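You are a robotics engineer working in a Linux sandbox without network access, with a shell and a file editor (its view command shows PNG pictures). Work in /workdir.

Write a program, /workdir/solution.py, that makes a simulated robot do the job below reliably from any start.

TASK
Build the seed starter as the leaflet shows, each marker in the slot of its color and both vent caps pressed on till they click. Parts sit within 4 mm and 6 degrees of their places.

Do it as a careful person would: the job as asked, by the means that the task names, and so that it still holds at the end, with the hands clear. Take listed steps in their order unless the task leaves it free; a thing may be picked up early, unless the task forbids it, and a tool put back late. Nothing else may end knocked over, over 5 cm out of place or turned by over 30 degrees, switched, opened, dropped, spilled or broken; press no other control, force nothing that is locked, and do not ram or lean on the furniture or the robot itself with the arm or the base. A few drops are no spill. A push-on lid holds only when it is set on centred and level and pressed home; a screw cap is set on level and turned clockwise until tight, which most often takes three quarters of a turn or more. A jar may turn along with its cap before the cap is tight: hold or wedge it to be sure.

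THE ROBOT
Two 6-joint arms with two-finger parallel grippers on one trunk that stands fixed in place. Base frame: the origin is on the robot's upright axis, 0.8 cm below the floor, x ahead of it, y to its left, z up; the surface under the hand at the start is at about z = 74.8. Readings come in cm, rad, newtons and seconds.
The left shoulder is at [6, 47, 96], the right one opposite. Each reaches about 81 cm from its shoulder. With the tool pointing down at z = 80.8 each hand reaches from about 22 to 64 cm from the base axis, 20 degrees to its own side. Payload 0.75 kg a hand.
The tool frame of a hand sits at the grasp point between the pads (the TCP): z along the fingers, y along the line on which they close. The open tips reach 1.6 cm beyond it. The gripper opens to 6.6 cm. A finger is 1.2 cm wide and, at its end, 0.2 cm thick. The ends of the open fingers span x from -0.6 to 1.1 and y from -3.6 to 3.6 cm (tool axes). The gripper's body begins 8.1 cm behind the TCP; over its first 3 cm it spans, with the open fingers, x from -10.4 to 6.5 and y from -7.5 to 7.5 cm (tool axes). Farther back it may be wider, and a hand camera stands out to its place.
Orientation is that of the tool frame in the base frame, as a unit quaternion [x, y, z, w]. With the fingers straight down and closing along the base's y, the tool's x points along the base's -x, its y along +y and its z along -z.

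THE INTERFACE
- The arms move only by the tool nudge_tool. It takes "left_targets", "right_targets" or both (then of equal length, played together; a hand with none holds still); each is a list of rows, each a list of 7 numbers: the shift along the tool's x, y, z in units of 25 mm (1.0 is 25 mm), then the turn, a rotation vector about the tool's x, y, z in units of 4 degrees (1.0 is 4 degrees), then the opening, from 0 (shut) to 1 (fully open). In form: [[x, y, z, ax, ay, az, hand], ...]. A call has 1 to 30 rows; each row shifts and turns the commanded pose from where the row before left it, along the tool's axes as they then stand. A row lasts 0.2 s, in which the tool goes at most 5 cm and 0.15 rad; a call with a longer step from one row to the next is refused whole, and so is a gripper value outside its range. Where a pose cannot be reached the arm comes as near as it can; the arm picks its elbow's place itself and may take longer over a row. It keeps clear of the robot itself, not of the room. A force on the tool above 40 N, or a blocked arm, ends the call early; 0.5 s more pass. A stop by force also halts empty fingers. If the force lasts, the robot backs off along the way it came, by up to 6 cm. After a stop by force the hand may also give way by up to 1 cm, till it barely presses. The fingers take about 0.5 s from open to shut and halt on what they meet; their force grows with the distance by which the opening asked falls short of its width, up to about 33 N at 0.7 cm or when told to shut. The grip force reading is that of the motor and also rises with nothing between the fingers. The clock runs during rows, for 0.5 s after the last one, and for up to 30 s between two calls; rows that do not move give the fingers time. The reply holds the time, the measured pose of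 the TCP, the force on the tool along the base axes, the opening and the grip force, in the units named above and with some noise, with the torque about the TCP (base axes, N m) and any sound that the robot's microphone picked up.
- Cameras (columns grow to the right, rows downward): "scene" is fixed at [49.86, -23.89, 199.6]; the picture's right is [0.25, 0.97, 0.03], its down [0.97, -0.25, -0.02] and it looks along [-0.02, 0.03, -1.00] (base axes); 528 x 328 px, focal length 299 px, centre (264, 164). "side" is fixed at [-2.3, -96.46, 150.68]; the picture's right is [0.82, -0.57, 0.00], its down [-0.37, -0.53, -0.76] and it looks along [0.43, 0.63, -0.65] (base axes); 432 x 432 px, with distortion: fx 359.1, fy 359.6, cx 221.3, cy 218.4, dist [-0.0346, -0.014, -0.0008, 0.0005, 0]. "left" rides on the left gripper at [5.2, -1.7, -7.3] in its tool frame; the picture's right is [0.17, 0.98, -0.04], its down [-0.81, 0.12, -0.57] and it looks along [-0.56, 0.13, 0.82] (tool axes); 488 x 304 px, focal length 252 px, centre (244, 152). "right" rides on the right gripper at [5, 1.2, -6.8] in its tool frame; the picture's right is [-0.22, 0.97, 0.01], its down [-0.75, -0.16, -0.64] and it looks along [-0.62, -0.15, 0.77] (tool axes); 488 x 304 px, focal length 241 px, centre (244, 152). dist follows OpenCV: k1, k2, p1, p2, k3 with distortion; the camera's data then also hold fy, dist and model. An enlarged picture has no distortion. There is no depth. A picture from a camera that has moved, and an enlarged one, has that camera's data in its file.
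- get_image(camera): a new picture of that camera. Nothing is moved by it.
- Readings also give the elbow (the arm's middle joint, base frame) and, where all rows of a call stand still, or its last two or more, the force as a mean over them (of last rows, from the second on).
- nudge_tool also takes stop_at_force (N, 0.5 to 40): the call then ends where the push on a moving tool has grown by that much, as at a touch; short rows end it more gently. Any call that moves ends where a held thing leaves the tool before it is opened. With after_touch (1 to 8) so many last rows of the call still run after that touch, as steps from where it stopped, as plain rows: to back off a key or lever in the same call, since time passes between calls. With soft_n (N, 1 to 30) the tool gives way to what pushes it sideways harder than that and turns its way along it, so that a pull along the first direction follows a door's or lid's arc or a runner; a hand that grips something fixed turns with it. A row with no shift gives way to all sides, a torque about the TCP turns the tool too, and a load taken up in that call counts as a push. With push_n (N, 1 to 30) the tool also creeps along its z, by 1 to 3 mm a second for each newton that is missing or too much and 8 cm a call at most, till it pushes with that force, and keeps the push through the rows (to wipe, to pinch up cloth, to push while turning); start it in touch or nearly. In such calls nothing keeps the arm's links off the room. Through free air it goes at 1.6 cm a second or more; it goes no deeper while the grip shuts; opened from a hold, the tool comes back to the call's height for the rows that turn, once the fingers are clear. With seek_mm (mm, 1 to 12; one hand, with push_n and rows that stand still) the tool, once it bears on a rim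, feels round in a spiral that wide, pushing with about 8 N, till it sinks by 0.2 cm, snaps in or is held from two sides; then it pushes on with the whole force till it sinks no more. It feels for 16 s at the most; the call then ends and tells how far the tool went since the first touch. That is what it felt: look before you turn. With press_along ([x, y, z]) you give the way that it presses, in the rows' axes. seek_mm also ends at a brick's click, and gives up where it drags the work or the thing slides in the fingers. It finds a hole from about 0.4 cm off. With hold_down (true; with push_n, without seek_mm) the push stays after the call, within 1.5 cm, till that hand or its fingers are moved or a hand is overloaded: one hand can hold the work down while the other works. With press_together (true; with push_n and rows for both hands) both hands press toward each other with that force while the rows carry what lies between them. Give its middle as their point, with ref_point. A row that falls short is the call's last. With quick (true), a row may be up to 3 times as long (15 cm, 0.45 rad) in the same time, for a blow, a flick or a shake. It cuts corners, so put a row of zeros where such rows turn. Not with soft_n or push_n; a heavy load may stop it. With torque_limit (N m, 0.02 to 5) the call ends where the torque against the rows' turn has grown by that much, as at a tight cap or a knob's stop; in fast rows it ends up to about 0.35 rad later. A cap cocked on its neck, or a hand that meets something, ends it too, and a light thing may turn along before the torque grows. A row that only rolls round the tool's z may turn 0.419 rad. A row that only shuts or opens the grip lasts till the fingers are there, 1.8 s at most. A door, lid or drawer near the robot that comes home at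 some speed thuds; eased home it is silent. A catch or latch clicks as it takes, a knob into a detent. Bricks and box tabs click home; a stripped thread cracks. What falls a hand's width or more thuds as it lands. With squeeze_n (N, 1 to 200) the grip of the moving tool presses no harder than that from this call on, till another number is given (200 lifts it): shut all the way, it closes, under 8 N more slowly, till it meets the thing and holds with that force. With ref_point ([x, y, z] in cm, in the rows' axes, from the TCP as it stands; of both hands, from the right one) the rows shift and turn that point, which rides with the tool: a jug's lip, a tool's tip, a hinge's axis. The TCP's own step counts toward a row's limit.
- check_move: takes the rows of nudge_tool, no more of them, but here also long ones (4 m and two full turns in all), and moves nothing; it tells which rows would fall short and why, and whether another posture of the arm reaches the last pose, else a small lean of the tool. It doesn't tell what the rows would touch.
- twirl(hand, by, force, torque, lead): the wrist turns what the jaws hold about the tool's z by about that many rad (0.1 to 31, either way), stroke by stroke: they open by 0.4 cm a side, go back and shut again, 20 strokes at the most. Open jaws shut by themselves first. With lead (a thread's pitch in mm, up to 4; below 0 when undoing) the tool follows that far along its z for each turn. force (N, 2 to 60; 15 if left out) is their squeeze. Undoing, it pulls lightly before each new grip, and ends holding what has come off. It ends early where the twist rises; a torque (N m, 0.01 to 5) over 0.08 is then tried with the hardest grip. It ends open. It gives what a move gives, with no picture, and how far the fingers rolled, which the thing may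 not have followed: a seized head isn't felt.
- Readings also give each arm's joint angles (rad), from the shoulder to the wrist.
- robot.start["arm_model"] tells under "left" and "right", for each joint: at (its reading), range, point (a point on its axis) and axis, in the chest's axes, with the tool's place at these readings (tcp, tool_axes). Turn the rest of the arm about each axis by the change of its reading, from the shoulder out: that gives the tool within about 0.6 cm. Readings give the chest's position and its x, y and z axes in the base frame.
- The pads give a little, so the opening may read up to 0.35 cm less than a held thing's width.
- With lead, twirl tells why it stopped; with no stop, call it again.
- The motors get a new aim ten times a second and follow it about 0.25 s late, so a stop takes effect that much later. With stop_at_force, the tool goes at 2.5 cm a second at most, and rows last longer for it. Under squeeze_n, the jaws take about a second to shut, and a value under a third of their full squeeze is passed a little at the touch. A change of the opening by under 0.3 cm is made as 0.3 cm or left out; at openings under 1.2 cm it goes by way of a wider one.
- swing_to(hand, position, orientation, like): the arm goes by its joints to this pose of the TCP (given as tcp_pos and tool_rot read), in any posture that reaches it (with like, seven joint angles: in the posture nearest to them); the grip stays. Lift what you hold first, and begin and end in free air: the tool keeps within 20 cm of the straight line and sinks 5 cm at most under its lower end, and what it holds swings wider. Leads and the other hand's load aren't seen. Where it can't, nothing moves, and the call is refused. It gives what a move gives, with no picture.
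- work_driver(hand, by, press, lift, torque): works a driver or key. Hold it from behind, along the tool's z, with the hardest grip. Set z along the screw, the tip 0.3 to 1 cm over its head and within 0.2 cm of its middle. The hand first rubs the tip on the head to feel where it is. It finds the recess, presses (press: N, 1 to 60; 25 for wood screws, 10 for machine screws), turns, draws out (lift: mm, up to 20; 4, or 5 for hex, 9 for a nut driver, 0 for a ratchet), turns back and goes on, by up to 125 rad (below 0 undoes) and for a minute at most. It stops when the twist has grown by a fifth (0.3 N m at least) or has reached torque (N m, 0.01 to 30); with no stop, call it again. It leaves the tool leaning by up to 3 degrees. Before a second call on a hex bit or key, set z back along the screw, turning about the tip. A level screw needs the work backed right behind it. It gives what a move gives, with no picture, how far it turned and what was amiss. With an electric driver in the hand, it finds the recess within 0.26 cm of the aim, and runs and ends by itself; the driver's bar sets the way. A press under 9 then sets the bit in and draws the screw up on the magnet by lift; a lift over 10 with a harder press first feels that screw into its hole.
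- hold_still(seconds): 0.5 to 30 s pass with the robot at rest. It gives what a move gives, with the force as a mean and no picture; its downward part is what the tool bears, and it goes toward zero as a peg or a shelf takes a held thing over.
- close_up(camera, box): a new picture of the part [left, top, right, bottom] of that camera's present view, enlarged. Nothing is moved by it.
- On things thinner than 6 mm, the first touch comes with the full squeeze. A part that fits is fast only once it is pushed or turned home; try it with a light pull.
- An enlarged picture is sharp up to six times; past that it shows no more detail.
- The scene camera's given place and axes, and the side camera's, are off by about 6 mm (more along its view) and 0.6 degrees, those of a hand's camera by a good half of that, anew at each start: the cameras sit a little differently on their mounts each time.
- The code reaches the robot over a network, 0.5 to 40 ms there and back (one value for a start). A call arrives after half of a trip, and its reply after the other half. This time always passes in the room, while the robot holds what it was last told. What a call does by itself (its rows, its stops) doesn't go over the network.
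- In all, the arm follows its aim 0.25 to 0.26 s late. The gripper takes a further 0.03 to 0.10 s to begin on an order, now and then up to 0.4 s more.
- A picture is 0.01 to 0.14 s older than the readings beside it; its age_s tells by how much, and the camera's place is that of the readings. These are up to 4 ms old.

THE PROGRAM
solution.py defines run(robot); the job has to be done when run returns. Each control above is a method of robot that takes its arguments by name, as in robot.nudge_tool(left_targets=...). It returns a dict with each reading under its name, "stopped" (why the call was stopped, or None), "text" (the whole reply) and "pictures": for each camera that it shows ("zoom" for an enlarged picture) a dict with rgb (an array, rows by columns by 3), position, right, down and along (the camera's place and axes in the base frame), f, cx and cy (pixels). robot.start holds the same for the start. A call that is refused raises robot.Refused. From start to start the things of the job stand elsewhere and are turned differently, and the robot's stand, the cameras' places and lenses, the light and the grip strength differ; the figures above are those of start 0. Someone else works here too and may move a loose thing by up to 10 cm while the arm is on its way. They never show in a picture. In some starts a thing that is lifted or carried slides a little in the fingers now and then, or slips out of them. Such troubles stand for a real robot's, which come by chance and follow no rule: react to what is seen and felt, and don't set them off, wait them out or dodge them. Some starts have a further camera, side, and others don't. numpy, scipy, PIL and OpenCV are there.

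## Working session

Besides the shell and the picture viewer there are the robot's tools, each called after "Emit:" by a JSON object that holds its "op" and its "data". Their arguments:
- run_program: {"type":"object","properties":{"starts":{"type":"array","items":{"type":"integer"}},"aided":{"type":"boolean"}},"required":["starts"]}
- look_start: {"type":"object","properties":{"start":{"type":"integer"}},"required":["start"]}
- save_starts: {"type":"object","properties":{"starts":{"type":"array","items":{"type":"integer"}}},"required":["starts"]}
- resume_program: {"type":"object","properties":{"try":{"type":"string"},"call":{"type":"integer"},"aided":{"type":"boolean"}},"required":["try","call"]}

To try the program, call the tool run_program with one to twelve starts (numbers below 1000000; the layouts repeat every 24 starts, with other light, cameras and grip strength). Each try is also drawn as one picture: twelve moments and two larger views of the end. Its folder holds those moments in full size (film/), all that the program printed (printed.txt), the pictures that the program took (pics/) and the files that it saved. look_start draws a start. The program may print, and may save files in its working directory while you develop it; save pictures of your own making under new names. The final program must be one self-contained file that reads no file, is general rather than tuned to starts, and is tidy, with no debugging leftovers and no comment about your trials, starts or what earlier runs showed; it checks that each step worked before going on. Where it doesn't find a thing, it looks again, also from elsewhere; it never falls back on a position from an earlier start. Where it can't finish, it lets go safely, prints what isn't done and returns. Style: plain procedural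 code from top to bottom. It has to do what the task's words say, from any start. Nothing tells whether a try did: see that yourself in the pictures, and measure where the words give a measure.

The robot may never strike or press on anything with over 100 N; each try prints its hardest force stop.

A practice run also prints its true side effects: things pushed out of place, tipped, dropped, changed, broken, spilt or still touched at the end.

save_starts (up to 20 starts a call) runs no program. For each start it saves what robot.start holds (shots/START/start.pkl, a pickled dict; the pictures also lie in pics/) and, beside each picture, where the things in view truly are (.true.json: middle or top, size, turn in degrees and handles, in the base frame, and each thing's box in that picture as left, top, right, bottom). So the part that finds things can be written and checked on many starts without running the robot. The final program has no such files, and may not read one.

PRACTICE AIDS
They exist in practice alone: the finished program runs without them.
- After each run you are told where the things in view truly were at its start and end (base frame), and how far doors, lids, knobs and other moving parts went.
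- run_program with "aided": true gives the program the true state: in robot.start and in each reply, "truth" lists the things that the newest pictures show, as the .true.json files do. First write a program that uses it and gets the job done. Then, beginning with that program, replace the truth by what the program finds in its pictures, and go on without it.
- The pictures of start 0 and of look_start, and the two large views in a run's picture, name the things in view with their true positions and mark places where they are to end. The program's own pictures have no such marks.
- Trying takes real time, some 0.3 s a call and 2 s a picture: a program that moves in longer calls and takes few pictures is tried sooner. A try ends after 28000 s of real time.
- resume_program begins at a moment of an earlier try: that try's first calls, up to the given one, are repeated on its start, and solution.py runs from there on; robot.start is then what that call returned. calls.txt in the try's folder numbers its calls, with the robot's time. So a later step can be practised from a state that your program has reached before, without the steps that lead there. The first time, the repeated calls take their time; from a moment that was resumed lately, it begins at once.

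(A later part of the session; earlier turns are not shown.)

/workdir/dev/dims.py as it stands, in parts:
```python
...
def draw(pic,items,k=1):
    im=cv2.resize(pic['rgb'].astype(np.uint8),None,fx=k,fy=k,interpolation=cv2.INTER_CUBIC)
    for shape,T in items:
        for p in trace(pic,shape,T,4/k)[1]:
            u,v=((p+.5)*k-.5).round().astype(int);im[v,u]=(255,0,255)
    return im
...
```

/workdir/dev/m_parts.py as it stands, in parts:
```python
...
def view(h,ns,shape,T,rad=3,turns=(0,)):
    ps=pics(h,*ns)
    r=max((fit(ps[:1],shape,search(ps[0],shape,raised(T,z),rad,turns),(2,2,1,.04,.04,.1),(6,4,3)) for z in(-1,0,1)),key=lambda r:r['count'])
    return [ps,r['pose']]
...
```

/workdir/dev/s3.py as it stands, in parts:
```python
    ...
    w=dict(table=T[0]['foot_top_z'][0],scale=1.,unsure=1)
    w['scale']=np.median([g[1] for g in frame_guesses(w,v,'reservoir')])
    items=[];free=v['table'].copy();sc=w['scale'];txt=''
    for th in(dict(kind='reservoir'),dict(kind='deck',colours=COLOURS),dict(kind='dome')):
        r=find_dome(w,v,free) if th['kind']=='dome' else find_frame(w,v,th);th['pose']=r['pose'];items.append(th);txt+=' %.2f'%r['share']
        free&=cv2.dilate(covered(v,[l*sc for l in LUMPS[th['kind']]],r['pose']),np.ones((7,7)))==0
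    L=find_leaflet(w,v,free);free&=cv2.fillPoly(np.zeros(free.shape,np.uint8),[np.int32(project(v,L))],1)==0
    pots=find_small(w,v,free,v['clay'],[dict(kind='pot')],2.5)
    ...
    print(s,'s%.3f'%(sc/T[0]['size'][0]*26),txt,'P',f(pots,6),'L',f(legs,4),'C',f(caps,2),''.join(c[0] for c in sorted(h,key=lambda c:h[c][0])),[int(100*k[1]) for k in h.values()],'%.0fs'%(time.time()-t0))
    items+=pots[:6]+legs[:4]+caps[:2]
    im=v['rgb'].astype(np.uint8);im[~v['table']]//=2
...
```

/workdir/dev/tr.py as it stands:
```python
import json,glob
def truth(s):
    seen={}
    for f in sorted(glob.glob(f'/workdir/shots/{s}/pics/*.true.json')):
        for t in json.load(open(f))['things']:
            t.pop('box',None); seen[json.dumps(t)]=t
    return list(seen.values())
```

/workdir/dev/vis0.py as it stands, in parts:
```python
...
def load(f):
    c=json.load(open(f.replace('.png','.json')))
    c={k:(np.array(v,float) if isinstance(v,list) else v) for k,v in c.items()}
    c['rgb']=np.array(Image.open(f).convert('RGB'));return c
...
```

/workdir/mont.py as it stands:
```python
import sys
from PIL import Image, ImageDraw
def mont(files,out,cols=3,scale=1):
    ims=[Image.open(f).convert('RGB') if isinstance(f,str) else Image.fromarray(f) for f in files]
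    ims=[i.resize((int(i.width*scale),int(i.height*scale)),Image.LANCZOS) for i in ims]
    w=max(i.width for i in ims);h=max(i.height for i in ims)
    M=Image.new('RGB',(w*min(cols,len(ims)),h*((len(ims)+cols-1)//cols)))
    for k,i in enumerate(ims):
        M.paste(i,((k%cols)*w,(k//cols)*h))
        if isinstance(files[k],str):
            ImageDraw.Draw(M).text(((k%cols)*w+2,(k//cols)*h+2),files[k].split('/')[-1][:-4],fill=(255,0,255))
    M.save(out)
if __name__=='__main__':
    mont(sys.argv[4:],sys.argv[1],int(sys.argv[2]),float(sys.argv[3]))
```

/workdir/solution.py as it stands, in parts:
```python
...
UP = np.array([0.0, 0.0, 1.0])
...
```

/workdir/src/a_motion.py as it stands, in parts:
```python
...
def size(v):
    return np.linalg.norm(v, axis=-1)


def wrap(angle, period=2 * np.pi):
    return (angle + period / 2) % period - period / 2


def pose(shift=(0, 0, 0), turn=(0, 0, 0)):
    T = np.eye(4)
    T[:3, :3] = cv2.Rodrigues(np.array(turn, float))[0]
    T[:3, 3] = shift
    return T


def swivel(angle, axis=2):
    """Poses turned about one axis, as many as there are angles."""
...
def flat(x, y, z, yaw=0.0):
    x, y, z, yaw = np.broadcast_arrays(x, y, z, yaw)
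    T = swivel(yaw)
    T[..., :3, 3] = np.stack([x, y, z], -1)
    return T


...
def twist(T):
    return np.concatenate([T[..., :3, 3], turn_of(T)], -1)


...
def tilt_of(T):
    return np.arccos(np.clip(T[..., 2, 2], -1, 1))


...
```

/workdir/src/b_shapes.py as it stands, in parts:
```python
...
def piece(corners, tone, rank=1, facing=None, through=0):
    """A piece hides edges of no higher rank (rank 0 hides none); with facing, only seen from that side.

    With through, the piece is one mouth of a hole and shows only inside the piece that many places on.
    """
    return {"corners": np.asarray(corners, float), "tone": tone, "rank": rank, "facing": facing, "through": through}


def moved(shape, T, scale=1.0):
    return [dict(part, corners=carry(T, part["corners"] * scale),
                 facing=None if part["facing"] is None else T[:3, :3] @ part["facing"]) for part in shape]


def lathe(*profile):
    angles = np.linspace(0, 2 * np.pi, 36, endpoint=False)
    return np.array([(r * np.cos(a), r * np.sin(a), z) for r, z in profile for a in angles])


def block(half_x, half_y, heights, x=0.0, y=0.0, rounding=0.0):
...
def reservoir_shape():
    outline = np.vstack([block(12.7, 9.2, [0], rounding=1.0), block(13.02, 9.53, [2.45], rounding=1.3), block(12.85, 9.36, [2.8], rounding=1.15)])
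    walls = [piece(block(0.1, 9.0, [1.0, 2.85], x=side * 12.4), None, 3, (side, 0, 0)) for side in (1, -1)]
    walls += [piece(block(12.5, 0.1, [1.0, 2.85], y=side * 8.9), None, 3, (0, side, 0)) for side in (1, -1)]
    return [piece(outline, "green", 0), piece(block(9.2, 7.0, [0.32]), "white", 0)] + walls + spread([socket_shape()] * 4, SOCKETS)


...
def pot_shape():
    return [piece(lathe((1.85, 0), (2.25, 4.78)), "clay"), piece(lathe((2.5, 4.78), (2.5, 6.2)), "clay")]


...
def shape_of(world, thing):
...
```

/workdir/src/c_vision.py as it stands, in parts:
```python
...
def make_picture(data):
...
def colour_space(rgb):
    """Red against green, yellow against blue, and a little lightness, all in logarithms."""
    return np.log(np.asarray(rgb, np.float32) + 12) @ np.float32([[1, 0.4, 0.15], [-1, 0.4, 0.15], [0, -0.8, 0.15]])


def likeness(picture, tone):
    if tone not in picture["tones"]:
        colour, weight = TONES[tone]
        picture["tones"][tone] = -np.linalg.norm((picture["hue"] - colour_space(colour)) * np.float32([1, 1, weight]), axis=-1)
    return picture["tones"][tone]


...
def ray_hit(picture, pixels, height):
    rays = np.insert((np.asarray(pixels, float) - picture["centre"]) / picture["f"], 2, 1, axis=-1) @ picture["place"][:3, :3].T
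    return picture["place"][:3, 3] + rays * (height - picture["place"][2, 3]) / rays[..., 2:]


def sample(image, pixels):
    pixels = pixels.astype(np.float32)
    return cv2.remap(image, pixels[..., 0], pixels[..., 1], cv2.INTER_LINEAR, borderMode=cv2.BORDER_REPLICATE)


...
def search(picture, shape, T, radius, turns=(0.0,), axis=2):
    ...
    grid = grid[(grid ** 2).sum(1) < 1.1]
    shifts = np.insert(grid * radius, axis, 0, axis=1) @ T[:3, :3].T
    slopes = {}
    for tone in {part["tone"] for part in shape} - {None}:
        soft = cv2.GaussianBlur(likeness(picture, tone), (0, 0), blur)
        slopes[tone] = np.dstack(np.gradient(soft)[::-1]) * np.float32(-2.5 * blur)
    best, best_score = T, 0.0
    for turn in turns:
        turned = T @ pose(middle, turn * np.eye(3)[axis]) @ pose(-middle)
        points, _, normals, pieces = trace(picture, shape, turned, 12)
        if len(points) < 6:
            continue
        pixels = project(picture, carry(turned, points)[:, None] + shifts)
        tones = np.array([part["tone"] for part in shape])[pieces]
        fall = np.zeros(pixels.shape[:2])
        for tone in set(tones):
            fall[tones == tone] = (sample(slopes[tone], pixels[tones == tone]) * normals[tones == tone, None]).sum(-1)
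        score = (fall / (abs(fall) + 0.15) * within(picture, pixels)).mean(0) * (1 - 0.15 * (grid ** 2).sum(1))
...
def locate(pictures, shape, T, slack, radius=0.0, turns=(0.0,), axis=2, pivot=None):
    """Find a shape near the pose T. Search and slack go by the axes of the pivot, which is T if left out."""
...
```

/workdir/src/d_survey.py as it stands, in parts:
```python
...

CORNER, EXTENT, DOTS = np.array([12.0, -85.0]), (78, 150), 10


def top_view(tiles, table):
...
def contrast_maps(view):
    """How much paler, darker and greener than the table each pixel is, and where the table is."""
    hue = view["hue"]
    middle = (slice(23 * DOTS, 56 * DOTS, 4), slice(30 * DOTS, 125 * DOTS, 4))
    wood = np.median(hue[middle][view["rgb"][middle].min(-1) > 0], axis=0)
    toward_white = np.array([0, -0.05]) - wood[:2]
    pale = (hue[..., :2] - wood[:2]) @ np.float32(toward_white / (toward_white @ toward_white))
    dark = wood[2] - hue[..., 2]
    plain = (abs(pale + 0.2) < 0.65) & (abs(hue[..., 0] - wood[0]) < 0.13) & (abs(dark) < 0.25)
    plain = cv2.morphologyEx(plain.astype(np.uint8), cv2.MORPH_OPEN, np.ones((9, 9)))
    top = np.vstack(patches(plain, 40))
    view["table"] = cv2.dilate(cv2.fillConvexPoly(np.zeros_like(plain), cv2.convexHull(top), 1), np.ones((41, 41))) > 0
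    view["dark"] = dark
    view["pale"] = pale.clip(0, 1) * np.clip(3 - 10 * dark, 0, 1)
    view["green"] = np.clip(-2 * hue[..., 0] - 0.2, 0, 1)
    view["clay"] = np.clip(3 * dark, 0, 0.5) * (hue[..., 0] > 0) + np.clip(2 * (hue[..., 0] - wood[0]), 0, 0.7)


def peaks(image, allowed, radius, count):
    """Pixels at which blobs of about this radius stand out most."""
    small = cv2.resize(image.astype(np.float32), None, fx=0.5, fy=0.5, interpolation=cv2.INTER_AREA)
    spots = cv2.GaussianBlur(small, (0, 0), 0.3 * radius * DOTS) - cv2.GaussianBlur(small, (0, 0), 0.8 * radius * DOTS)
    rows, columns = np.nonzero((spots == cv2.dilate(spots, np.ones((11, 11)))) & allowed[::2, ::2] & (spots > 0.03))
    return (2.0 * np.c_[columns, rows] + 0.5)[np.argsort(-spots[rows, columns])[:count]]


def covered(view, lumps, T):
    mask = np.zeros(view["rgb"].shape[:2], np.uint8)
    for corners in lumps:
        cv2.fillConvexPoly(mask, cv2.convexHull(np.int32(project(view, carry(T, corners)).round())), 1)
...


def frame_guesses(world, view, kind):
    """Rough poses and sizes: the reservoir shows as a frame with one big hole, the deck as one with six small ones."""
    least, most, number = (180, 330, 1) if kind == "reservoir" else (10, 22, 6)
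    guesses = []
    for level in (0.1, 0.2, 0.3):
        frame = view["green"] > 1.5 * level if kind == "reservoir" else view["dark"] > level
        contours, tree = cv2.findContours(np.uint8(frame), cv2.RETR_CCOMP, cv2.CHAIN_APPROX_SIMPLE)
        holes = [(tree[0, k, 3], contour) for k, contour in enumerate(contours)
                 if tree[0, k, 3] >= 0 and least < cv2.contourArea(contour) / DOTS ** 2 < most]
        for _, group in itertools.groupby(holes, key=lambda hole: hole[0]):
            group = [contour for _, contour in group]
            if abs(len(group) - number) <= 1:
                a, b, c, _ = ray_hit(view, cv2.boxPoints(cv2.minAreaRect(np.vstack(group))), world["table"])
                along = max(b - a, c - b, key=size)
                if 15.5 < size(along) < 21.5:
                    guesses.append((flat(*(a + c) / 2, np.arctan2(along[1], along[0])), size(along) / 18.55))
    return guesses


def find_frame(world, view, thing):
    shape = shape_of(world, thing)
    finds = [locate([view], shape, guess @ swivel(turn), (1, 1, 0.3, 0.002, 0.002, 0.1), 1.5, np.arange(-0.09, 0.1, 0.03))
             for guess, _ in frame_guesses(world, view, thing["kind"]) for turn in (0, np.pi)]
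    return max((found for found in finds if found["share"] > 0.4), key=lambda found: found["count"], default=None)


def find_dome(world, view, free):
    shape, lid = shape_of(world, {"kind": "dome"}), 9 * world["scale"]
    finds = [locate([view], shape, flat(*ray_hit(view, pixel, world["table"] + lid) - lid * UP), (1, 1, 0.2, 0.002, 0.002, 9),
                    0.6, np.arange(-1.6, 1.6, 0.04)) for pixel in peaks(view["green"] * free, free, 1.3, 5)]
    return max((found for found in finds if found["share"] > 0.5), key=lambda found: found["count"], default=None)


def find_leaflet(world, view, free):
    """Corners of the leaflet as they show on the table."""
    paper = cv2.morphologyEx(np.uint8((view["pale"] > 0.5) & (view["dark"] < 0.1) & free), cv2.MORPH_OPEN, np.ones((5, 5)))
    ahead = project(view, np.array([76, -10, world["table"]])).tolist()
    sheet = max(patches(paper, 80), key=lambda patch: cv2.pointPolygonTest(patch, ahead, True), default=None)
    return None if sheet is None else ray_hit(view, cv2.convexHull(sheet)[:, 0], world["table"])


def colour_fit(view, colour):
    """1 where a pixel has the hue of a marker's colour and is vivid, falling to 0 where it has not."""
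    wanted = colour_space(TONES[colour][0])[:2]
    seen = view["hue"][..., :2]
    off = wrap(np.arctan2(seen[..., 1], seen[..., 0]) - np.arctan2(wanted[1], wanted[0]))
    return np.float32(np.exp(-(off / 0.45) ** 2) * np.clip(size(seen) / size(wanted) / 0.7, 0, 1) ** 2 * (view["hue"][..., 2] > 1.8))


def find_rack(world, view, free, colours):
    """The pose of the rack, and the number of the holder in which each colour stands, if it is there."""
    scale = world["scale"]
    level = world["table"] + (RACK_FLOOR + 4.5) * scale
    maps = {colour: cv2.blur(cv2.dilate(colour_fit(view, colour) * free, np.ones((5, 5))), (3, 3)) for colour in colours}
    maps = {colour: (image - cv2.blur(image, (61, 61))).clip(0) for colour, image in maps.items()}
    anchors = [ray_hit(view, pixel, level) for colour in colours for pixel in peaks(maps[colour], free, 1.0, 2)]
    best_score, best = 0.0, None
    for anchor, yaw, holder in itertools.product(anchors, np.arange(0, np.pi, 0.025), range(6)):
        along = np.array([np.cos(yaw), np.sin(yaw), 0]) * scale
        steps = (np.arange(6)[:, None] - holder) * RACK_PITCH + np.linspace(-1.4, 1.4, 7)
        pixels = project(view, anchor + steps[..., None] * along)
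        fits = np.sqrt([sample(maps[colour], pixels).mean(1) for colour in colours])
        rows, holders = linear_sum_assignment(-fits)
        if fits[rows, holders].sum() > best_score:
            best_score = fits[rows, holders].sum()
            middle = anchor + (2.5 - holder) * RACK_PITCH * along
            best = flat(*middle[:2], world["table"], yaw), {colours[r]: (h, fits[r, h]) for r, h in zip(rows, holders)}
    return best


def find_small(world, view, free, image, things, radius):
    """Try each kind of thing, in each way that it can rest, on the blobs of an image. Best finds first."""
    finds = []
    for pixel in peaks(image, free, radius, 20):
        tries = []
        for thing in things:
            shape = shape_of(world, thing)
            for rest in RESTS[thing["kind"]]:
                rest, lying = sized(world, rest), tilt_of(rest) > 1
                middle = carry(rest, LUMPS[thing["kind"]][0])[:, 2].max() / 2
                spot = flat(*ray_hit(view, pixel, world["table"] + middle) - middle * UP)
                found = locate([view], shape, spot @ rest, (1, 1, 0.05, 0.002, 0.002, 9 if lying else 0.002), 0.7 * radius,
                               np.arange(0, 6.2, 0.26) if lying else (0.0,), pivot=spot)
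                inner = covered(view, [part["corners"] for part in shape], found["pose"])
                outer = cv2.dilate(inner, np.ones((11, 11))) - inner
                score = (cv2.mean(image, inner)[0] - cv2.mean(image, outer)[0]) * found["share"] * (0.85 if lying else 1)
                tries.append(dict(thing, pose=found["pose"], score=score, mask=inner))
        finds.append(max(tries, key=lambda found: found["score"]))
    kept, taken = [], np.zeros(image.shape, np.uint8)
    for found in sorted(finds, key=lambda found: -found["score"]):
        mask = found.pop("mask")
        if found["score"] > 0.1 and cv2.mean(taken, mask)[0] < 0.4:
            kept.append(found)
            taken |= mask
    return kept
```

```bash
cd /workdir && cat > /tmp/t.py <<'E'
import sys;sys.path.insert(0,'/workdir/dev')
from dims import *
from tr import truth
M=pickle.load(open('/workdir/dev/M.pkl','rb'));ims=[]
for s in (24,36):
    v=make_picture(M[s]);contrast_maps(v);T=truth(s%24);w=dict(table=T[0]['foot_top_z'][0],scale=T[0]['size'][0]/26)
    for k in('reservoir','deck'):
        G=frame_guesses(w,v,k);r=find_frame(w,v,dict(kind=k,colours=COLOURS));print(w,[(twist(g[0])[[0,1,5]],round(g[1],3)) for g in G],r and r['share'])
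E
python3 /tmp/t.py
```

```text
{'table': 74.8, 'scale': 1.0269230769230768} [(array([ 51.413, -17.09 ,   1.434]), np.float64(1.041)), (array([ 51.427, -17.088,   1.433]), np.float64(1.048))] 0.9737470167064439
{'table': 74.8, 'scale': 1.0269230769230768} [(array([67.749, 17.113,  1.173]), np.float64(1.02)), (array([67.754, 17.155,  1.176]), np.float64(1.033))] 0.9172535211267606
{'table': 73.9, 'scale': 0.9692307692307692} [(array([43.466,  2.832,  1.362]), np.float64(0.974)), (array([43.473,  2.84 ,  1.364]), np.float64(0.98)), (array([44.128,  3.973,  1.329]), np.float64(1.153))] 0.9083969465648855
{'table': 73.9, 'scale': 0.9692307692307692} [(array([69.326, 40.941,  1.541]), np.float64(0.948))] 0.9273422562141491
```

```bash
cd /workdir && ./ed <<'E'
ed('d','def find_frame','''def find_scale(world, view):
    """The size of the parts: a model of the wrong size fits the reservoir only above or below the table."""
    best, height = (0, None), view["place"][2, 3]
    for guess, scale in frame_guesses(world, view, "reservoir"):
        found = locate([view], moved(reservoir_shape(), np.eye(4), scale), guess, (3, 3, 5, 0.002, 0.002, 0.1))
        if found["share"] > 0.4:
            best = max(best, (found["count"], scale * (height - world["table"]) / (height - found["pose"][2, 3])))
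    return best[1]


def find_frame''','size(along) / 18.55','size(along) / 18.7')
ed('dev/s3.py',"np.median([g[1] for g in frame_guesses(w,v,'reservoir')])","find_scale(w,v)")
E
(python3 dev/s3.py $(seq 24 35) > /tmp/o1 2>&1 & python3 dev/s3.py $(seq 36 47) > /tmp/o2 2>&1; wait); cat /tmp/o1 /tmp/o2 | tr -d ','
```

```text
24 s1.008  0.97 0.93 0.87 P 29 26 24 24 17 L 76 76 75 74| 24L C 61 48| lprboy [36 36 28 37 36 28] 5s
25 s1.011  0.88 0.90 1.00 P 45 41 40 36 33 30| 12L L 63 62 59 58| 26L C 54 38| lprboy [25 34 33 38 26 33] 4s
26 s1.000  0.95 0.90 0.98 P 64 59 48 40 39 36| L 54 54 53 44| 26 C 45 34| lprboy [30 38 48 44 24 39] 5s
27 s1.000  0.92 0.86 0.98 P 48 39 39 30 29 26| 11L L 62 58 56 52| 23 C 41 34| lprboy [32 48 39 47 23 40] 4s
Traceback (most recent call last):
  File "/workdir/dev/s3.py" line 11 in <module>
    r=find_dome(wvfree) if th['kind']=='dome' else find_frame(wvth);th['pose']=r['pose'];items.append(th);txt+=' %.2f'%r['share']
                                                                                   ~^^^^^^^^
TypeError: 'NoneType' object is not subscriptable
36 s0.996  0.90 0.92 0.97 P 39 38 35 35 34 29| 11L L 77 68 57 50| 18 C 54 44| lprboy [27 38 33 37 27 37] 5s
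37 s0.996  0.96 0.92 1.00 P 41 29 25 23 19 19| L 68 67 63 61| 15L C 59 46| 10 lprboy [38 59 40 47 37 34] 5s
38 s0.996  0.97 0.93 0.93 P 44 35 33 26 23 18| 11L L 51 48 39 38| 36L C 34 32| lprboy [36 30 29 38 7 26] 4s
39 s0.996  0.93 0.80 0.92 P 24 23 22 22 21 20| L 56 46 37 21L| 17 C 39 34| lpyrbo [23 35 19 36 23 25] 4s
40 s0.992  0.97 0.95 0.95 P 36 32 30 28 23 21| L 61 61 60 48| 21 C 44 39| 11 lprboy [32 44 31 24 20 30] 5s
Traceback (most recent call last):
  File "/workdir/dev/s3.py" line 11 in <module>
    r=find_dome(wvfree) if th['kind']=='dome' else find_frame(wvth);th['pose']=r['pose'];items.append(th);txt+=' %.2f'%r['share']
                                                     ~~~~~~~~~~^^^^^^^^
  File "/workdir/src/d_survey.py" line 89 in find_frame
    shape = shape_of(world thing)
  File "/workdir/src/b_shapes.py" line 114 in shape_of
    return moved(shape np.eye(4) world["scale"])
  File "/workdir/src/b_shapes.py" line 27 in moved
    return [dict(part corners=carry(T part["corners"] * scale)
                                        ~~~~~~~~~~~~~~~~^~~~~~~
TypeError: unsupported operand type(s) for *: 'float' and 'NoneType'
```

```bash
cd /workdir && cat > /tmp/t.py <<'E'
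import sys;sys.path.insert(0,'/workdir/dev')
from dims import *
M=pickle.load(open('/workdir/dev/M.pkl','rb'));ims=[]
g=lambda x:np.dstack([np.uint8(np.clip(x,0,1)*255)]*3)
for s in (28,41):
    v=make_picture(M[s]);contrast_maps(v)
    ims+=[np.uint8(v['rgb']*(.5+.5*v['table'][...,None])),g(v['green'])]
for s in (38,39):
    v=make_picture(M[s]);contrast_maps(v)
    ims+=[np.array(Image.open(f'/workdir/pics/sv{s}.png')),g(v['pale'])]
mont(ims,'/workdir/pics/a.png',2,.42)
E
python3 /tmp/t.py
```

```text
(no output)
```

View /workdir/pics/a.png

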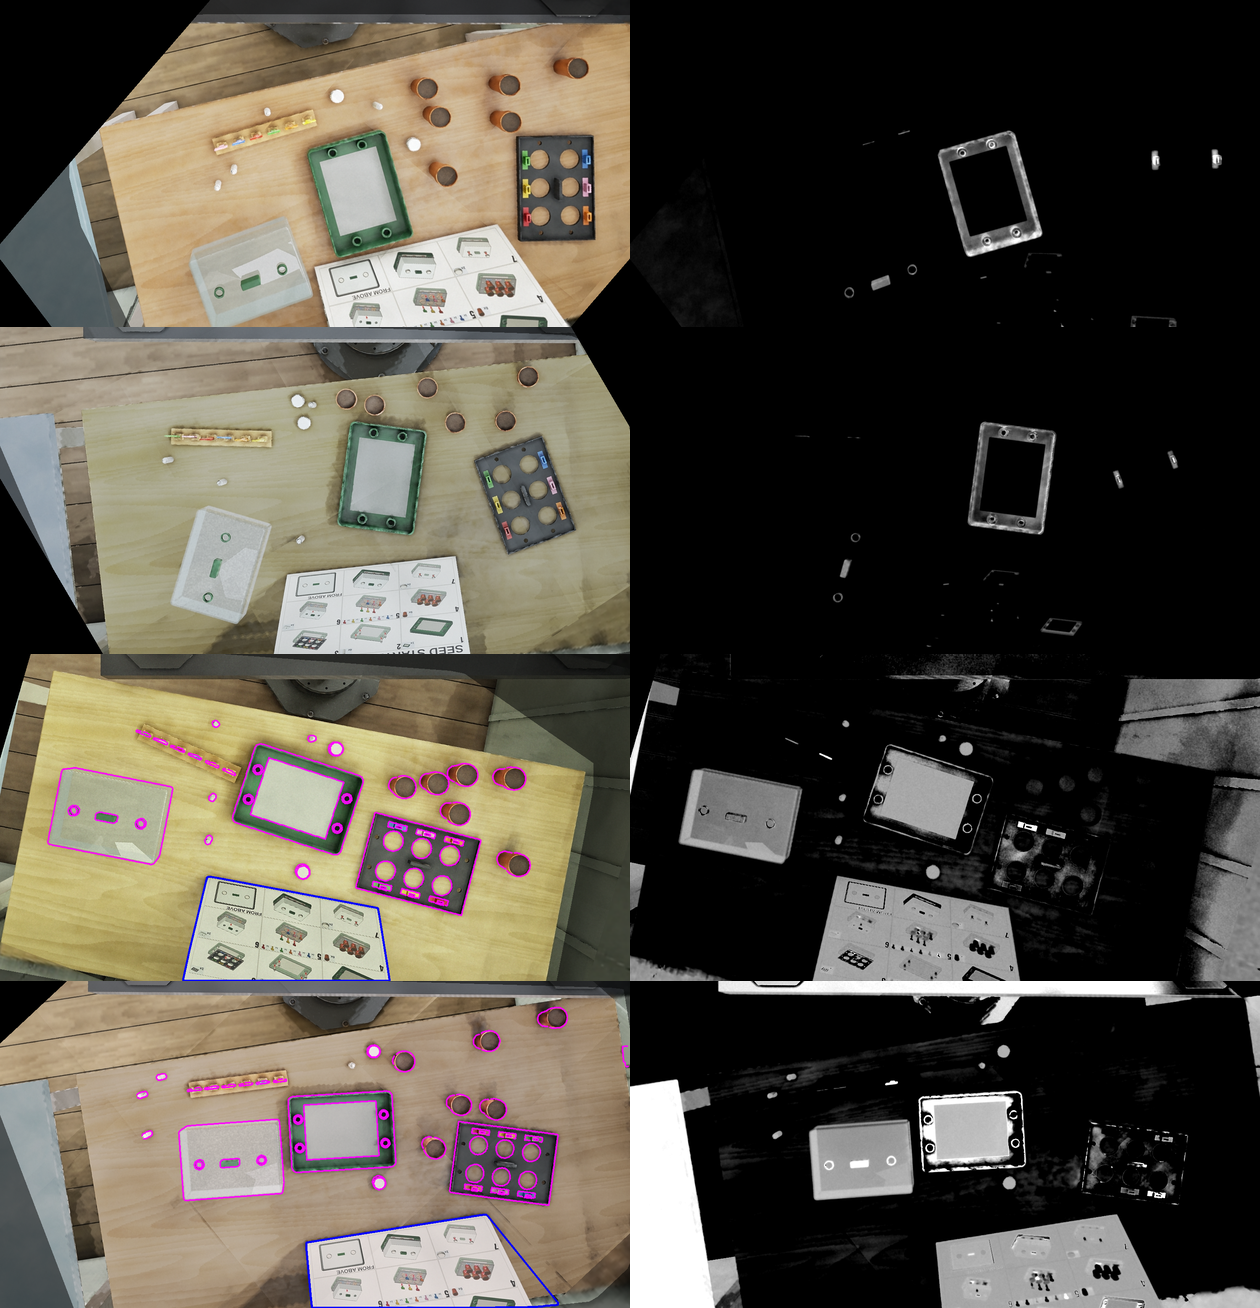

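```bash
cd /workdir && ./ed <<'E'
ed('d',('    view["dark"] = dark','def peaks'),'''    view["dark"] = dark
    view["paper"] = (pale > 0.4) & (dark < 0.1)
    view["pale"] = (0.7 * pale.clip(0, 1) * np.clip(3 - 10 * dark, 0, 1) + (3 * (cv2.blur(dark, (45, 45)) - dark)).clip(-0.1, 0.3))
    view["green"] = np.clip(2.5 * (min(wood[0] - 0.1, -0.03) - hue[..., 0]), 0, 1)
    view["clay"] = np.clip(4 * (hue[..., 0] - wood[0] - 0.03), 0, 1) + np.clip(2 * dark, 0, 0.3)


''','''frame = view["green"] > 1.5 * level if kind == "reservoir" else view["dark"] > level''','''frame = view["dark"] + (kind == "reservoir") * view["green"] / 2 > level''','for level in (0.1, 0.2, 0.3):','for level in (0.1, 0.15, 0.22, 0.3):',
'''np.uint8((view["pale"] > 0.5) & (view["dark"] < 0.1) & free)''','np.uint8(view["paper"] & free)',
'* found["share"] * (0.85 if lying else 1)','* (0.2 + found["share"]) * (0.7 if lying else 1)','0.7 * radius,','radius,')
ed('b','piece(lathe((2.5, 4.78), (2.5, 6.2)), "clay")]','piece(lathe((2.5, 4.78), (2.5, 6.2)), "clay"),\n            piece(lathe((2.25, 6.2)), "dark", 2)]')
ed('dev/s3.py',"find_frame(w,v,th);","find_frame(w,v,th);assert r,(s,th);")
E
(python3 dev/s3.py $(seq 24 35) > /tmp/o1 2>&1 & python3 dev/s3.py $(seq 36 47) > /tmp/o2 2>&1; wait); cat /tmp/o1 /tmp/o2 | grep -v '^ ' | sed 's/\[.*//'
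```

```text
24 s1.008  0.97 0.93 0.87 P 38 37 34 31 30 L 101 100 98 97| 34L C 82 68| lprboy 
25 s1.011  0.89 0.90 1.00 P 71 63 62 60 60 59| L 97 96 95 88| 18L C 78 61| 13 lprboy 
26 s1.000  0.95 0.90 0.98 P 74 67 65 61 53 47| 11 L 82 82 79 69| 38 C 71 57| 17 lprboy 
27 s1.000  0.92 0.86 0.98 P 70 68 67 55 52 49| 15L L 75 68 65 25| 20 C 62 52| 18 lprboy 
Traceback (most recent call last):
AssertionError: (28, {'kind': 'dome'})
36 s0.996  0.90 0.92 0.97 P 69 63 62 61 58 54| L 101 87 70 61| 15 C 76 62| 14 lprboy 
37 s0.996  0.96 0.92 1.00 P 53 38 36 30 25 24| L 93 92 89 88| 29 C 83 73| 14 lprboy 
38 s0.996  0.98 0.93 0.93 P 66 57 48 47 46 31| L 76 62 54 53| 38L C 57 49| lprboy 
39 s0.996  0.93 0.80 0.91 P 43 43 41 40 37 36| L 90 72 61 25| 24 C 67 57| 12 lpyrbo 
40 s0.992  0.97 0.95 0.95 P 60 59 56 53 43 42| L 89 86 79 60| 29 C 65 56| 23 lprboy 
Traceback (most recent call last):
TypeError: cannot unpack non-iterable NoneType object
```

```bash
cd /workdir && cat > /tmp/t.py <<'E'
import sys;sys.path.insert(0,'/workdir/dev')
from dims import *
from tr import truth
M=pickle.load(open('/workdir/dev/M.pkl','rb'));ims=[]
g=lambda x:np.dstack([np.uint8(np.clip(x,0,1)*255)]*3)
for s,k,(u,w_) in ((24,'clay',(1020,240)),(41,'pale',(380,170)),(27,'pale',(520,160)),(39,'pale',(720,100))):
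    v=make_picture(M[s]);contrast_maps(v);c=np.s_[w_:w_+220,u:u+290]
    ims+=[np.uint8(v['rgb'][c]),g(v[k][c])]
v=make_picture(M[28]);contrast_maps(v);T=truth(4);w=dict(table=T[0]['foot_top_z'][0],scale=T[0]['size'][0]/26);print(w,find_scale(w,v))
for p in peaks(v['green'],v['table']&(np.arange(1500)<700),1.3,4):
    r=locate([v],shape_of(w,dict(kind='dome')),flat(*ray_hit(v,p,w['table']+9)-9*UP),(1,1,.2,.002,.002,9),.6,np.arange(-1.6,1.6,.04));print(p,r['share'],twist(r['pose']))
mont(ims,'/workdir/pics/a.png',4,1.4)
E
python3 /tmp/t.py
```

```text
{'table': 74.9, 'scale': 0.9961538461538461} 0.9886245880245789
[590.5 676.5] 0.05150214592274678 [ 74.587 -24.036  74.905   0.      0.      0.525]
[674.5 642.5] 0.24124513618677043 [ 72.767 -18.443  74.205  -0.      0.     -1.221]
[522.5 694.5] 0.03398058252427184 [ 76.689 -32.493  74.912  -0.     -0.     -0.13 ]
[652.5 314.5] 0.12 [ 42.302 -20.416  74.958  -0.     -0.     -1.291]
```

View /workdir/pics/a.png

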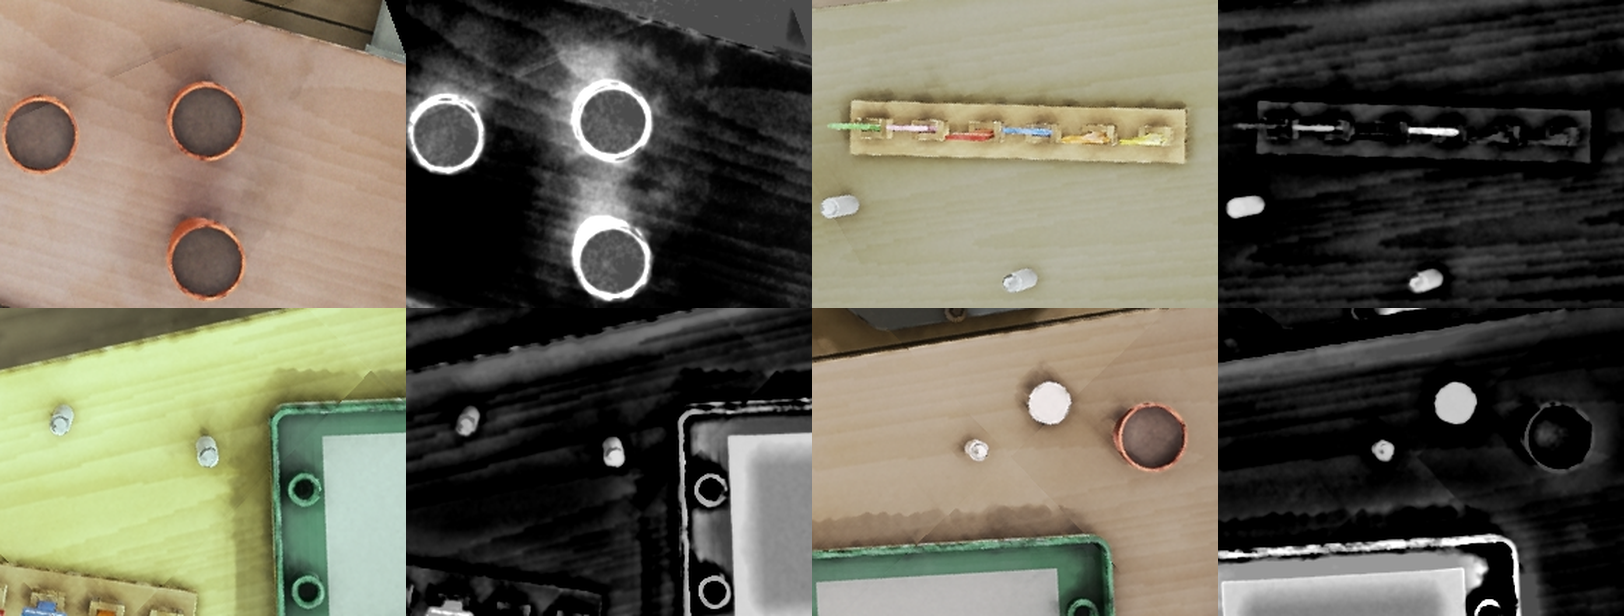

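```bash
cd /workdir && ./ed <<'E'
ed('d','np.clip(4 * (hue[..., 0] - wood[0] - 0.03), 0, 1) + np.clip(2 * dark, 0, 0.3)','np.maximum(4 * (hue[..., 0] - wood[0] - 0.1), 4 * dark * (hue[..., 0] > wood[0] - 0.08)).clip(0, 1)',
('def colour_fit','def find_rack'),'''def colour_maps(view, colours):
    """For each marker colour, how far each pixel stands out from its surroundings toward that hue."""
    change = (view["hue"] - colour_space(cv2.medianBlur(view["rgb"].astype(np.uint8), 41)))[..., :2]
    angle, strength = np.arctan2(change[..., 1], change[..., 0]), size(change)
    strength = strength ** 2 / (strength ** 2 + 0.25 ** 2)
    return {colour: np.float32(strength * np.exp(-(wrap(angle - HUE_ANGLES[colour]) / 0.6) ** 2)) for colour in colours}


''',('    maps = {colour: cv2.blur','    anchors'),'''    maps = {colour: cv2.blur(cv2.dilate(image * free, np.ones((5, 5))), (3, 3)) for colour, image in colour_maps(view, colours).items()}
''','(78, 150), 10\n','(78, 150), 10\nHUE_ANGLES = {"red": 0.05, "orange": 1.0, "yellow": 1.75, "lime": 3.05, "blue": -2.2, "pink": -1.2}\n',
'peaks(image, free, radius, 20)','peaks(image, free, 0.8 * radius, 30)','* (0.2 + found["share"])','* (0.4 + 0.6 * found["share"])','spots > 0.03','spots > 0.02')
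ed('c','''        turned = T @ pose(middle, turn * np.eye(3)[axis]) @ pose(-middle)
''','''        turned = T @ swivel(turn, axis)
''')
ed('dev/s3.py',"    sm=find","    free&=covered(v,[block(13,1,[0,6.4])*sc],R)==0\n    sm=find")
E
(python3 dev/s3.py $(seq 24 35) > /tmp/o1 2>&1 & python3 dev/s3.py $(seq 36 47) > /tmp/o2 2>&1; wait); cat /tmp/o1 /tmp/o2 | grep -v '^ ' | sed 's/\[.*//;s/ s.* P/ P/'
```

```text
/workdir/src/d_survey.py:131: RuntimeWarning: invalid value encountered in sqrt
Traceback (most recent call last):
ValueError: matrix contains invalid numeric entries
/workdir/src/d_survey.py:131: RuntimeWarning: invalid value encountered in sqrt
Traceback (most recent call last):
ValueError: matrix contains invalid numeric entries
```

```bash
cd /workdir && ./ed <<'E'
ed('d','sample(maps[colour], pixels).mean(1) for','abs(sample(maps[colour], pixels).mean(1)) for')
E
(python3 dev/s3.py $(seq 24 35) > /tmp/o1 2>&1 & python3 dev/s3.py $(seq 36 47) > /tmp/o2 2>&1; wait); cat /tmp/o1 /tmp/o2 | grep -v '^ ' | sed 's/\[.*//;s/ s.* P/ P/'
```

```text
24 P 54 51 50 50 43 37| 21L L 84 83 81 81| 31L C 74 65| 17 lprboy 
25 P 59 54 53 53 49 46| 16 L 80 79 76 73| 23 C 69 58| 18 lprboy 
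26 P 64 53 51 51 50 38| 19L L 68 68 66 60| 32L C 64 53| 25 lprboy 
27 P 48 46 40 36 34 29| 27 L 62 57 54 43| 25 C 58 52| 23 lprboy 
28 P 58 55 53 50 47 44| 20L L 79 72 72 60| 29L C 70 64| 16 pbrloy 
29 P 57 57 50 49 46 45| 16L L 74 72 72 59| 29 C 66 57| 26 lprboy 
30 P 70 66 65 61 56 53| 24 L 50 45 41 31| 28 C 40 39| 17 lprboy 
31 P 55 54 49 44 41 37| 17 L 75 71 71 68| 27 C 66 60| 21 lprboy 
32 P 63 62 62 61 54 50| 19 L 54 50 49 43| 12 C 64 56| 15 lprboy 
Traceback (most recent call last):
AssertionError: (33, {'kind': 'dome'})
36 P 56 54 52 50 47 46| 18L L 84 73 58 53| 20L C 70 60| 20 lprboy 
37 P 63 55 55 54 52 42| 22L L 77 77 74 74| 34 C 73 68| 20 lprboy 
38 P 58 57 47 47 46 33| 21L L 63 52 47 45| 41L C 53 46| 10 lprboy 
39 P 37 35 34 34 31 31| 21 L 75 61 56 53| 29 C 61 54| 15 lpyrbo 
40 P 53 51 50 48 39 30| 25 L 74 72 65 51| 31 C 59 52| 20 lprboy 
41 P 46 38 35 21 20 20L| 16 L 73 68 66 52| 26 C 67 63| 21 lprboy 
42 P 52 40 35 34 32 32| 20 L 70 65 62 61| 25 C 60 55| 14 lprboy 
43 P 61 61 54 51 50 49| 28L L 80 73 67 62| 31 C 68 67| 22 lprboy 
44 P 58 56 56 41 40 39| 25 L 67 66 62 58| 30 C 66 61| 15 plrboy 
45 P 57 47 45 40 27 19| 19 L 82 81 68 68| 22 C 82 69| 15 lprboy 
46 P 59 53 47 45 40 40| 25L L 68 61 56 53| 31 C 62 56| 10 lprboy 
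47 P 57 53 52 49 46 37| 12 L 58 52 48 31| 16L C 57 54| 14 lprboy 
```

```bash
cd /workdir && ./ed <<'E'
ed('d','score=score, mask=inner))','score=score, mask=inner, share=found["share"], contrast=cv2.mean(image, inner)[0] - cv2.mean(image, outer)[0], plain=cv2.mean(view["plain"], cv2.dilate(inner, np.ones((51, 51))) - cv2.dilate(inner, np.ones((11, 11))))[0]))',
'    view["dark"] = dark\n','    view["dark"], view["plain"] = dark, plain\n')
ed('dev/s3.py',"assert r,(s,th);","r=r or (print('NOT FOUND',th) or dict(pose=flat(80,-40,75),share=0));","    items+=pots[:6]","    pickle.dump(pots+sm,open(f'/tmp/c{s}.pkl','wb'))\n    items+=pots[:6]")
E
(python3 dev/s3.py $(seq 24 35) > /tmp/o1 2>&1 & python3 dev/s3.py $(seq 36 47) > /tmp/o2 2>&1; wait); grep -h NOT /tmp/o1 /tmp/o2
cat > dev/s4.py <<'E'
from dims import *
from tr import truth
ims={(k,f):np.full((330,330,3),255,np.uint8) for f in('share','plain') for k in('pot','leg','cap')}
for s in range(24,48):
    C=pickle.load(open(f'/tmp/c{s}.pkl','rb'));T=truth(s%24)
    for c in C:
        t=[x['centre'][:2] for x in T if x['name']=={'pot':'sown pot','leg':'deck leg'}.get(c['kind'])]
        ok=t and size(np.array(t)-c['pose'][:2,3]).min()<4
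        for f in('share','plain'):cv2.circle(ims[c['kind'],f],(int(c['contrast']*300),int(315-c[f]*300)),3,(0,150,0) if ok else (255,0,0),1 if tilt_of(c['pose'])>1 else -1)
mont(list(ims.values()),'/workdir/pics/b.png',6,.9)
mont([f'/workdir/pics/sv{s}.png' for s in(33,41,45)],'/workdir/pics/a.png',3,.4)
E
python3 dev/s4.py
```

```text
NOT FOUND {'kind': 'dome'}
```

View /workdir/pics/b.png

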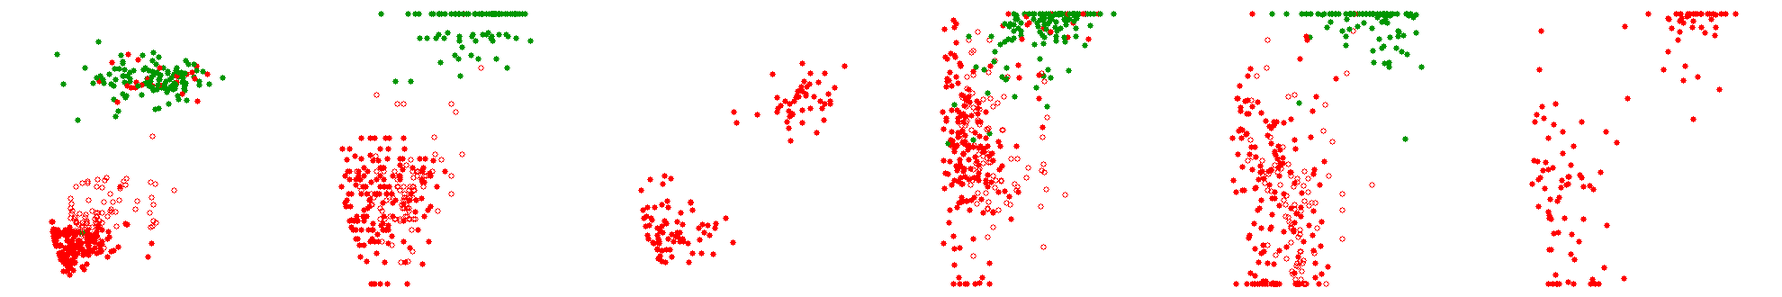

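View /workdir/pics/a.png

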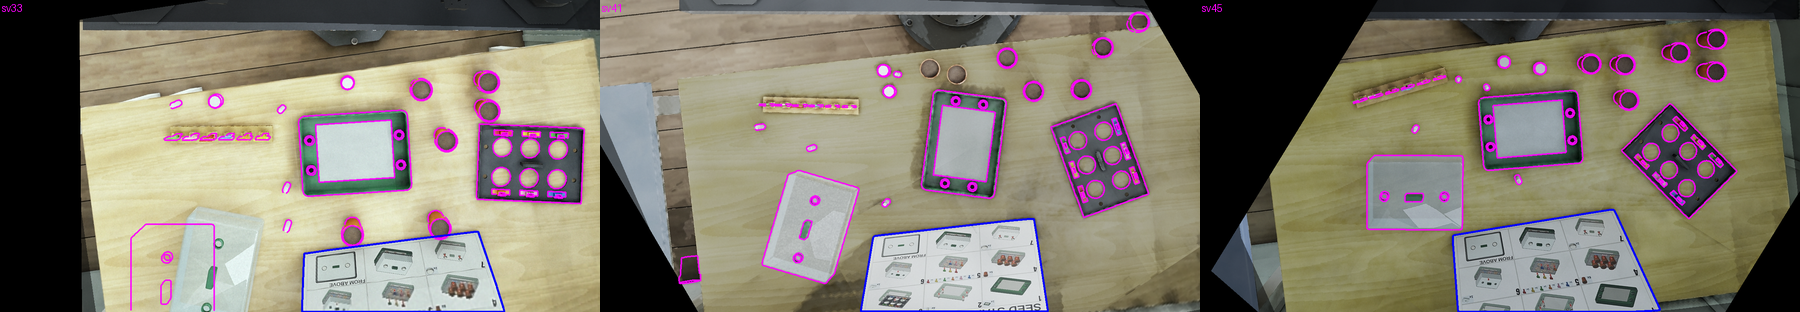

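```bash
cd /workdir && ./ed <<'E'
ed('d',('                outer = cv2.dilate','        finds.append(max(tries'),'''                near = cv2.dilate(inner, np.ones((11, 11)))
                contrast = max(0.0, 0.05 + cv2.mean(image, inner)[0] - cv2.mean(image, near - inner)[0])
                on_table = 0.1 + cv2.mean(view["plain"], cv2.dilate(near, np.ones((41, 41))) - near)[0]
                score = found["share"] * (contrast * on_table) ** 0.2 * (0.85 if lying else 1)
                tries.append(dict(thing, pose=found["pose"], score=score, mask=inner))
''','found["score"] > 0.1 and','found["score"] > 0.3 and','peaks(view["green"] * free, free, 1.3, 5)','peaks(view["green"] * free, free, 1.3, 8)')
ed('dev/s3.py',"free=v['table'].copy()","free=np.ones_like(v['table'])","    L=find_leaflet","    free&=v['table'];L=find_leaflet")
E
(python3 dev/s3.py $(seq 24 35) > /tmp/o1 2>&1 & python3 dev/s3.py $(seq 36 47) > /tmp/o2 2>&1; wait); cat /tmp/o1 /tmp/o2 | grep -v '^ ' | grep -o '^[0-9N]*\|[0-9L]*| [0-9]*L\?' | tr '\n' ' '
```

```text
24 71| L 98| 43L 59| 30 25 67| L 87| 32L 58|  26 62| L 79| 48L 55|  27 58| L 80| 34 50|  28 66| L 93| 41 68|  29 67| L 92| 35 60|  30 64| L 81| 36 50|  31 61| L 89|  57|  32 68| L 84|  57|  N 33 66| L 85| 33L 62|  34 63| L 65| 31 69|  35 58| L 96| 46L 64|  36 66| L 78|  55|  37 65| L 88| 35 66|  38 51| L 74| 54L 58|  39 58| L 77| 48L 56|  40 60| L 83|  60|  41 72| 45L 63|  42 55| L 85| 39 59|  43 68| 31L 87| 36 72|  44 64| L 80| 32 67|  45 54| L 77| 33 66|  46 59| L 82| 35 61|  47 66| L 64|  63|  
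```

```bash
cd /workdir && cat > /tmp/t.py <<'E'
import sys;sys.path.insert(0,'/workdir/dev')
from dims import *
from tr import truth
M=pickle.load(open('/workdir/dev/M.pkl','rb'));ims=[]
g=lambda x:np.dstack([np.uint8(np.clip(x,0,1)*255)]*3)
for s,k,(u,w_) in ((41,'clay',(720,80)),):
    v=make_picture(M[s]);contrast_maps(v);c=np.s_[w_:w_+260,u:u+290]
    ims+=[np.uint8(v['rgb'][c]),g(v[k][c])]
v=make_picture(M[33]);contrast_maps(v);T=truth(9);w=dict(table=T[0]['foot_top_z'][0],scale=T[0]['size'][0]/26);print(w,find_scale(w,v))
for p in peaks(v['green'],v['table']&(np.arange(1500)<700),1.3,2):
    r=locate([v],shape_of(w,dict(kind='dome')),flat(*ray_hit(v,p,w['table']+9)-9*UP),(1,1,.2,.002,.002,9),.6,np.arange(-1.6,1.6,.04));print(p,r['share'],twist(r['pose']))
    ims.append(draw(v,[(shape_of(w,dict(kind='dome')),r['pose'])])[520:780,400:690])
mont(ims,'/workdir/pics/a.png',4,1.3)
E
python3 /tmp/t.py
```

```text
{'table': 74.7, 'scale': 1.0153846153846153} 1.0221003528790544
[530.5 682.5] 0.45535714285714285 [ 74.937 -29.103  74.788   0.001  -0.     -0.183]
[508.5 778.5] 0.4657534246575342 [ 84.338 -30.823  74.867   0.001   0.     -0.18 ]
```

View /workdir/pics/a.png

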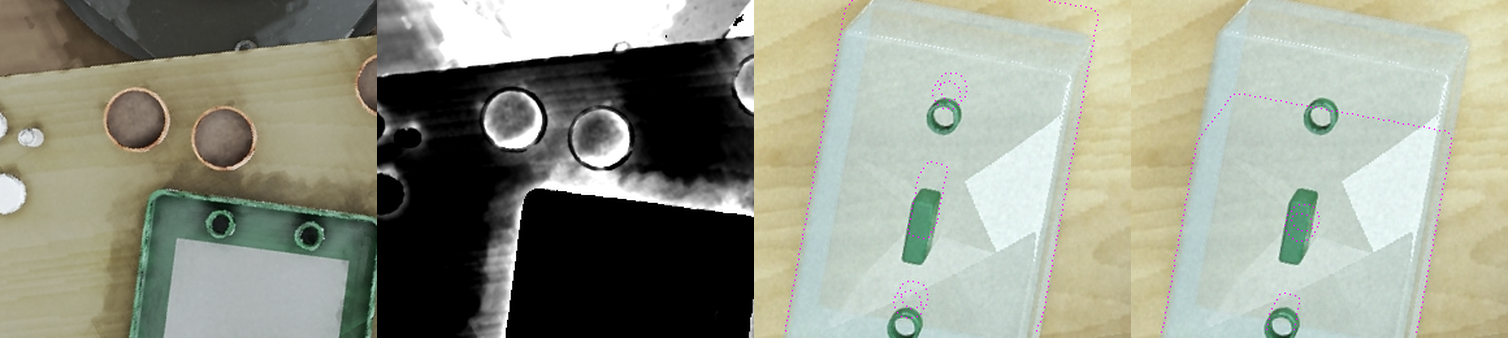

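```bash
cd /workdir && ./ed <<'E'
ed('d','                    0.6, np.arange(-1.6, 1.6, 0.04))','                    2.6, np.arange(-1.6, 1.6, 0.04))','peaks(image, free, 0.8 * radius, 30)','peaks(image, free & (cv2.blur(np.float32(view["plain"]), (121, 121)) > 0.2), 0.8 * radius, 50)')
ed('c','''        soft = cv2.GaussianBlur(likeness(picture, tone), (0, 0), blur)
        slopes[tone] = np.dstack(np.gradient(soft)[::-1]) * np.float32(-2.5 * blur)
''','''        if (tone, blur) not in picture["tones"]:
            soft = cv2.GaussianBlur(likeness(picture, tone), (0, 0), blur)
            picture["tones"][tone, blur] = np.dstack(np.gradient(soft)[::-1]) * np.float32(-2.5 * blur)
        slopes[tone] = picture["tones"][tone, blur]
''','blur = max(1.0, 0.6 * radius * zoom / count)','blur = max(1, round(0.6 * radius * zoom / count))')
E
(python3 dev/s3.py $(seq 24 35) > /tmp/o1 2>&1 & python3 dev/s3.py $(seq 36 47) > /tmp/o2 2>&1; wait); cat /tmp/o1 /tmp/o2 | grep -v '^ ' | grep -o '^[0-9N]*\|[0-9L]*| [0-9]*L\?' | tr '\n' ' '; tail -1 /tmp/o1; python3 mont.py pics/a.png 3 0.4 pics/sv{36..47}.png
```

```text
24 71| L 98| 43L 59| 30 25 67| L 87| 32L 58|  26 62| L 79| 48L 55|  27 58| L 80| 34 50|  28 66| L 93| 41 68|  29 67| L 92| 35 60|  30 64| L 81| 36 50|  31 61| L 89| 36 57|  32 68| L 84|  57|  33 66| L 85| 33L 62|  34 63| L 65| 31 69|  35 58| L 96| 46L 64|  36 66| L 78|  55|  37 65| L 88| 35 66|  38 51| L 74| 54L 58|  39 58| L 77| 48L 56|  40 60| L 83|  60|  41 72| 45L 63|  42 55| L 85| 44 59|  43 68| 33L 87| 36 72|  44 64| L 80| 36 67|  45 54| L 77| 33 66|  46 59| L 82| 35 61|  47 66| L 64|  63|  35 s0.997  0.85 0.90 0.93 P 70 69 68 67 66 58| L 97 96 96 96| 46L C 66 64| lopbry [80, 87, 84, 76, 67, 89] 12s
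```

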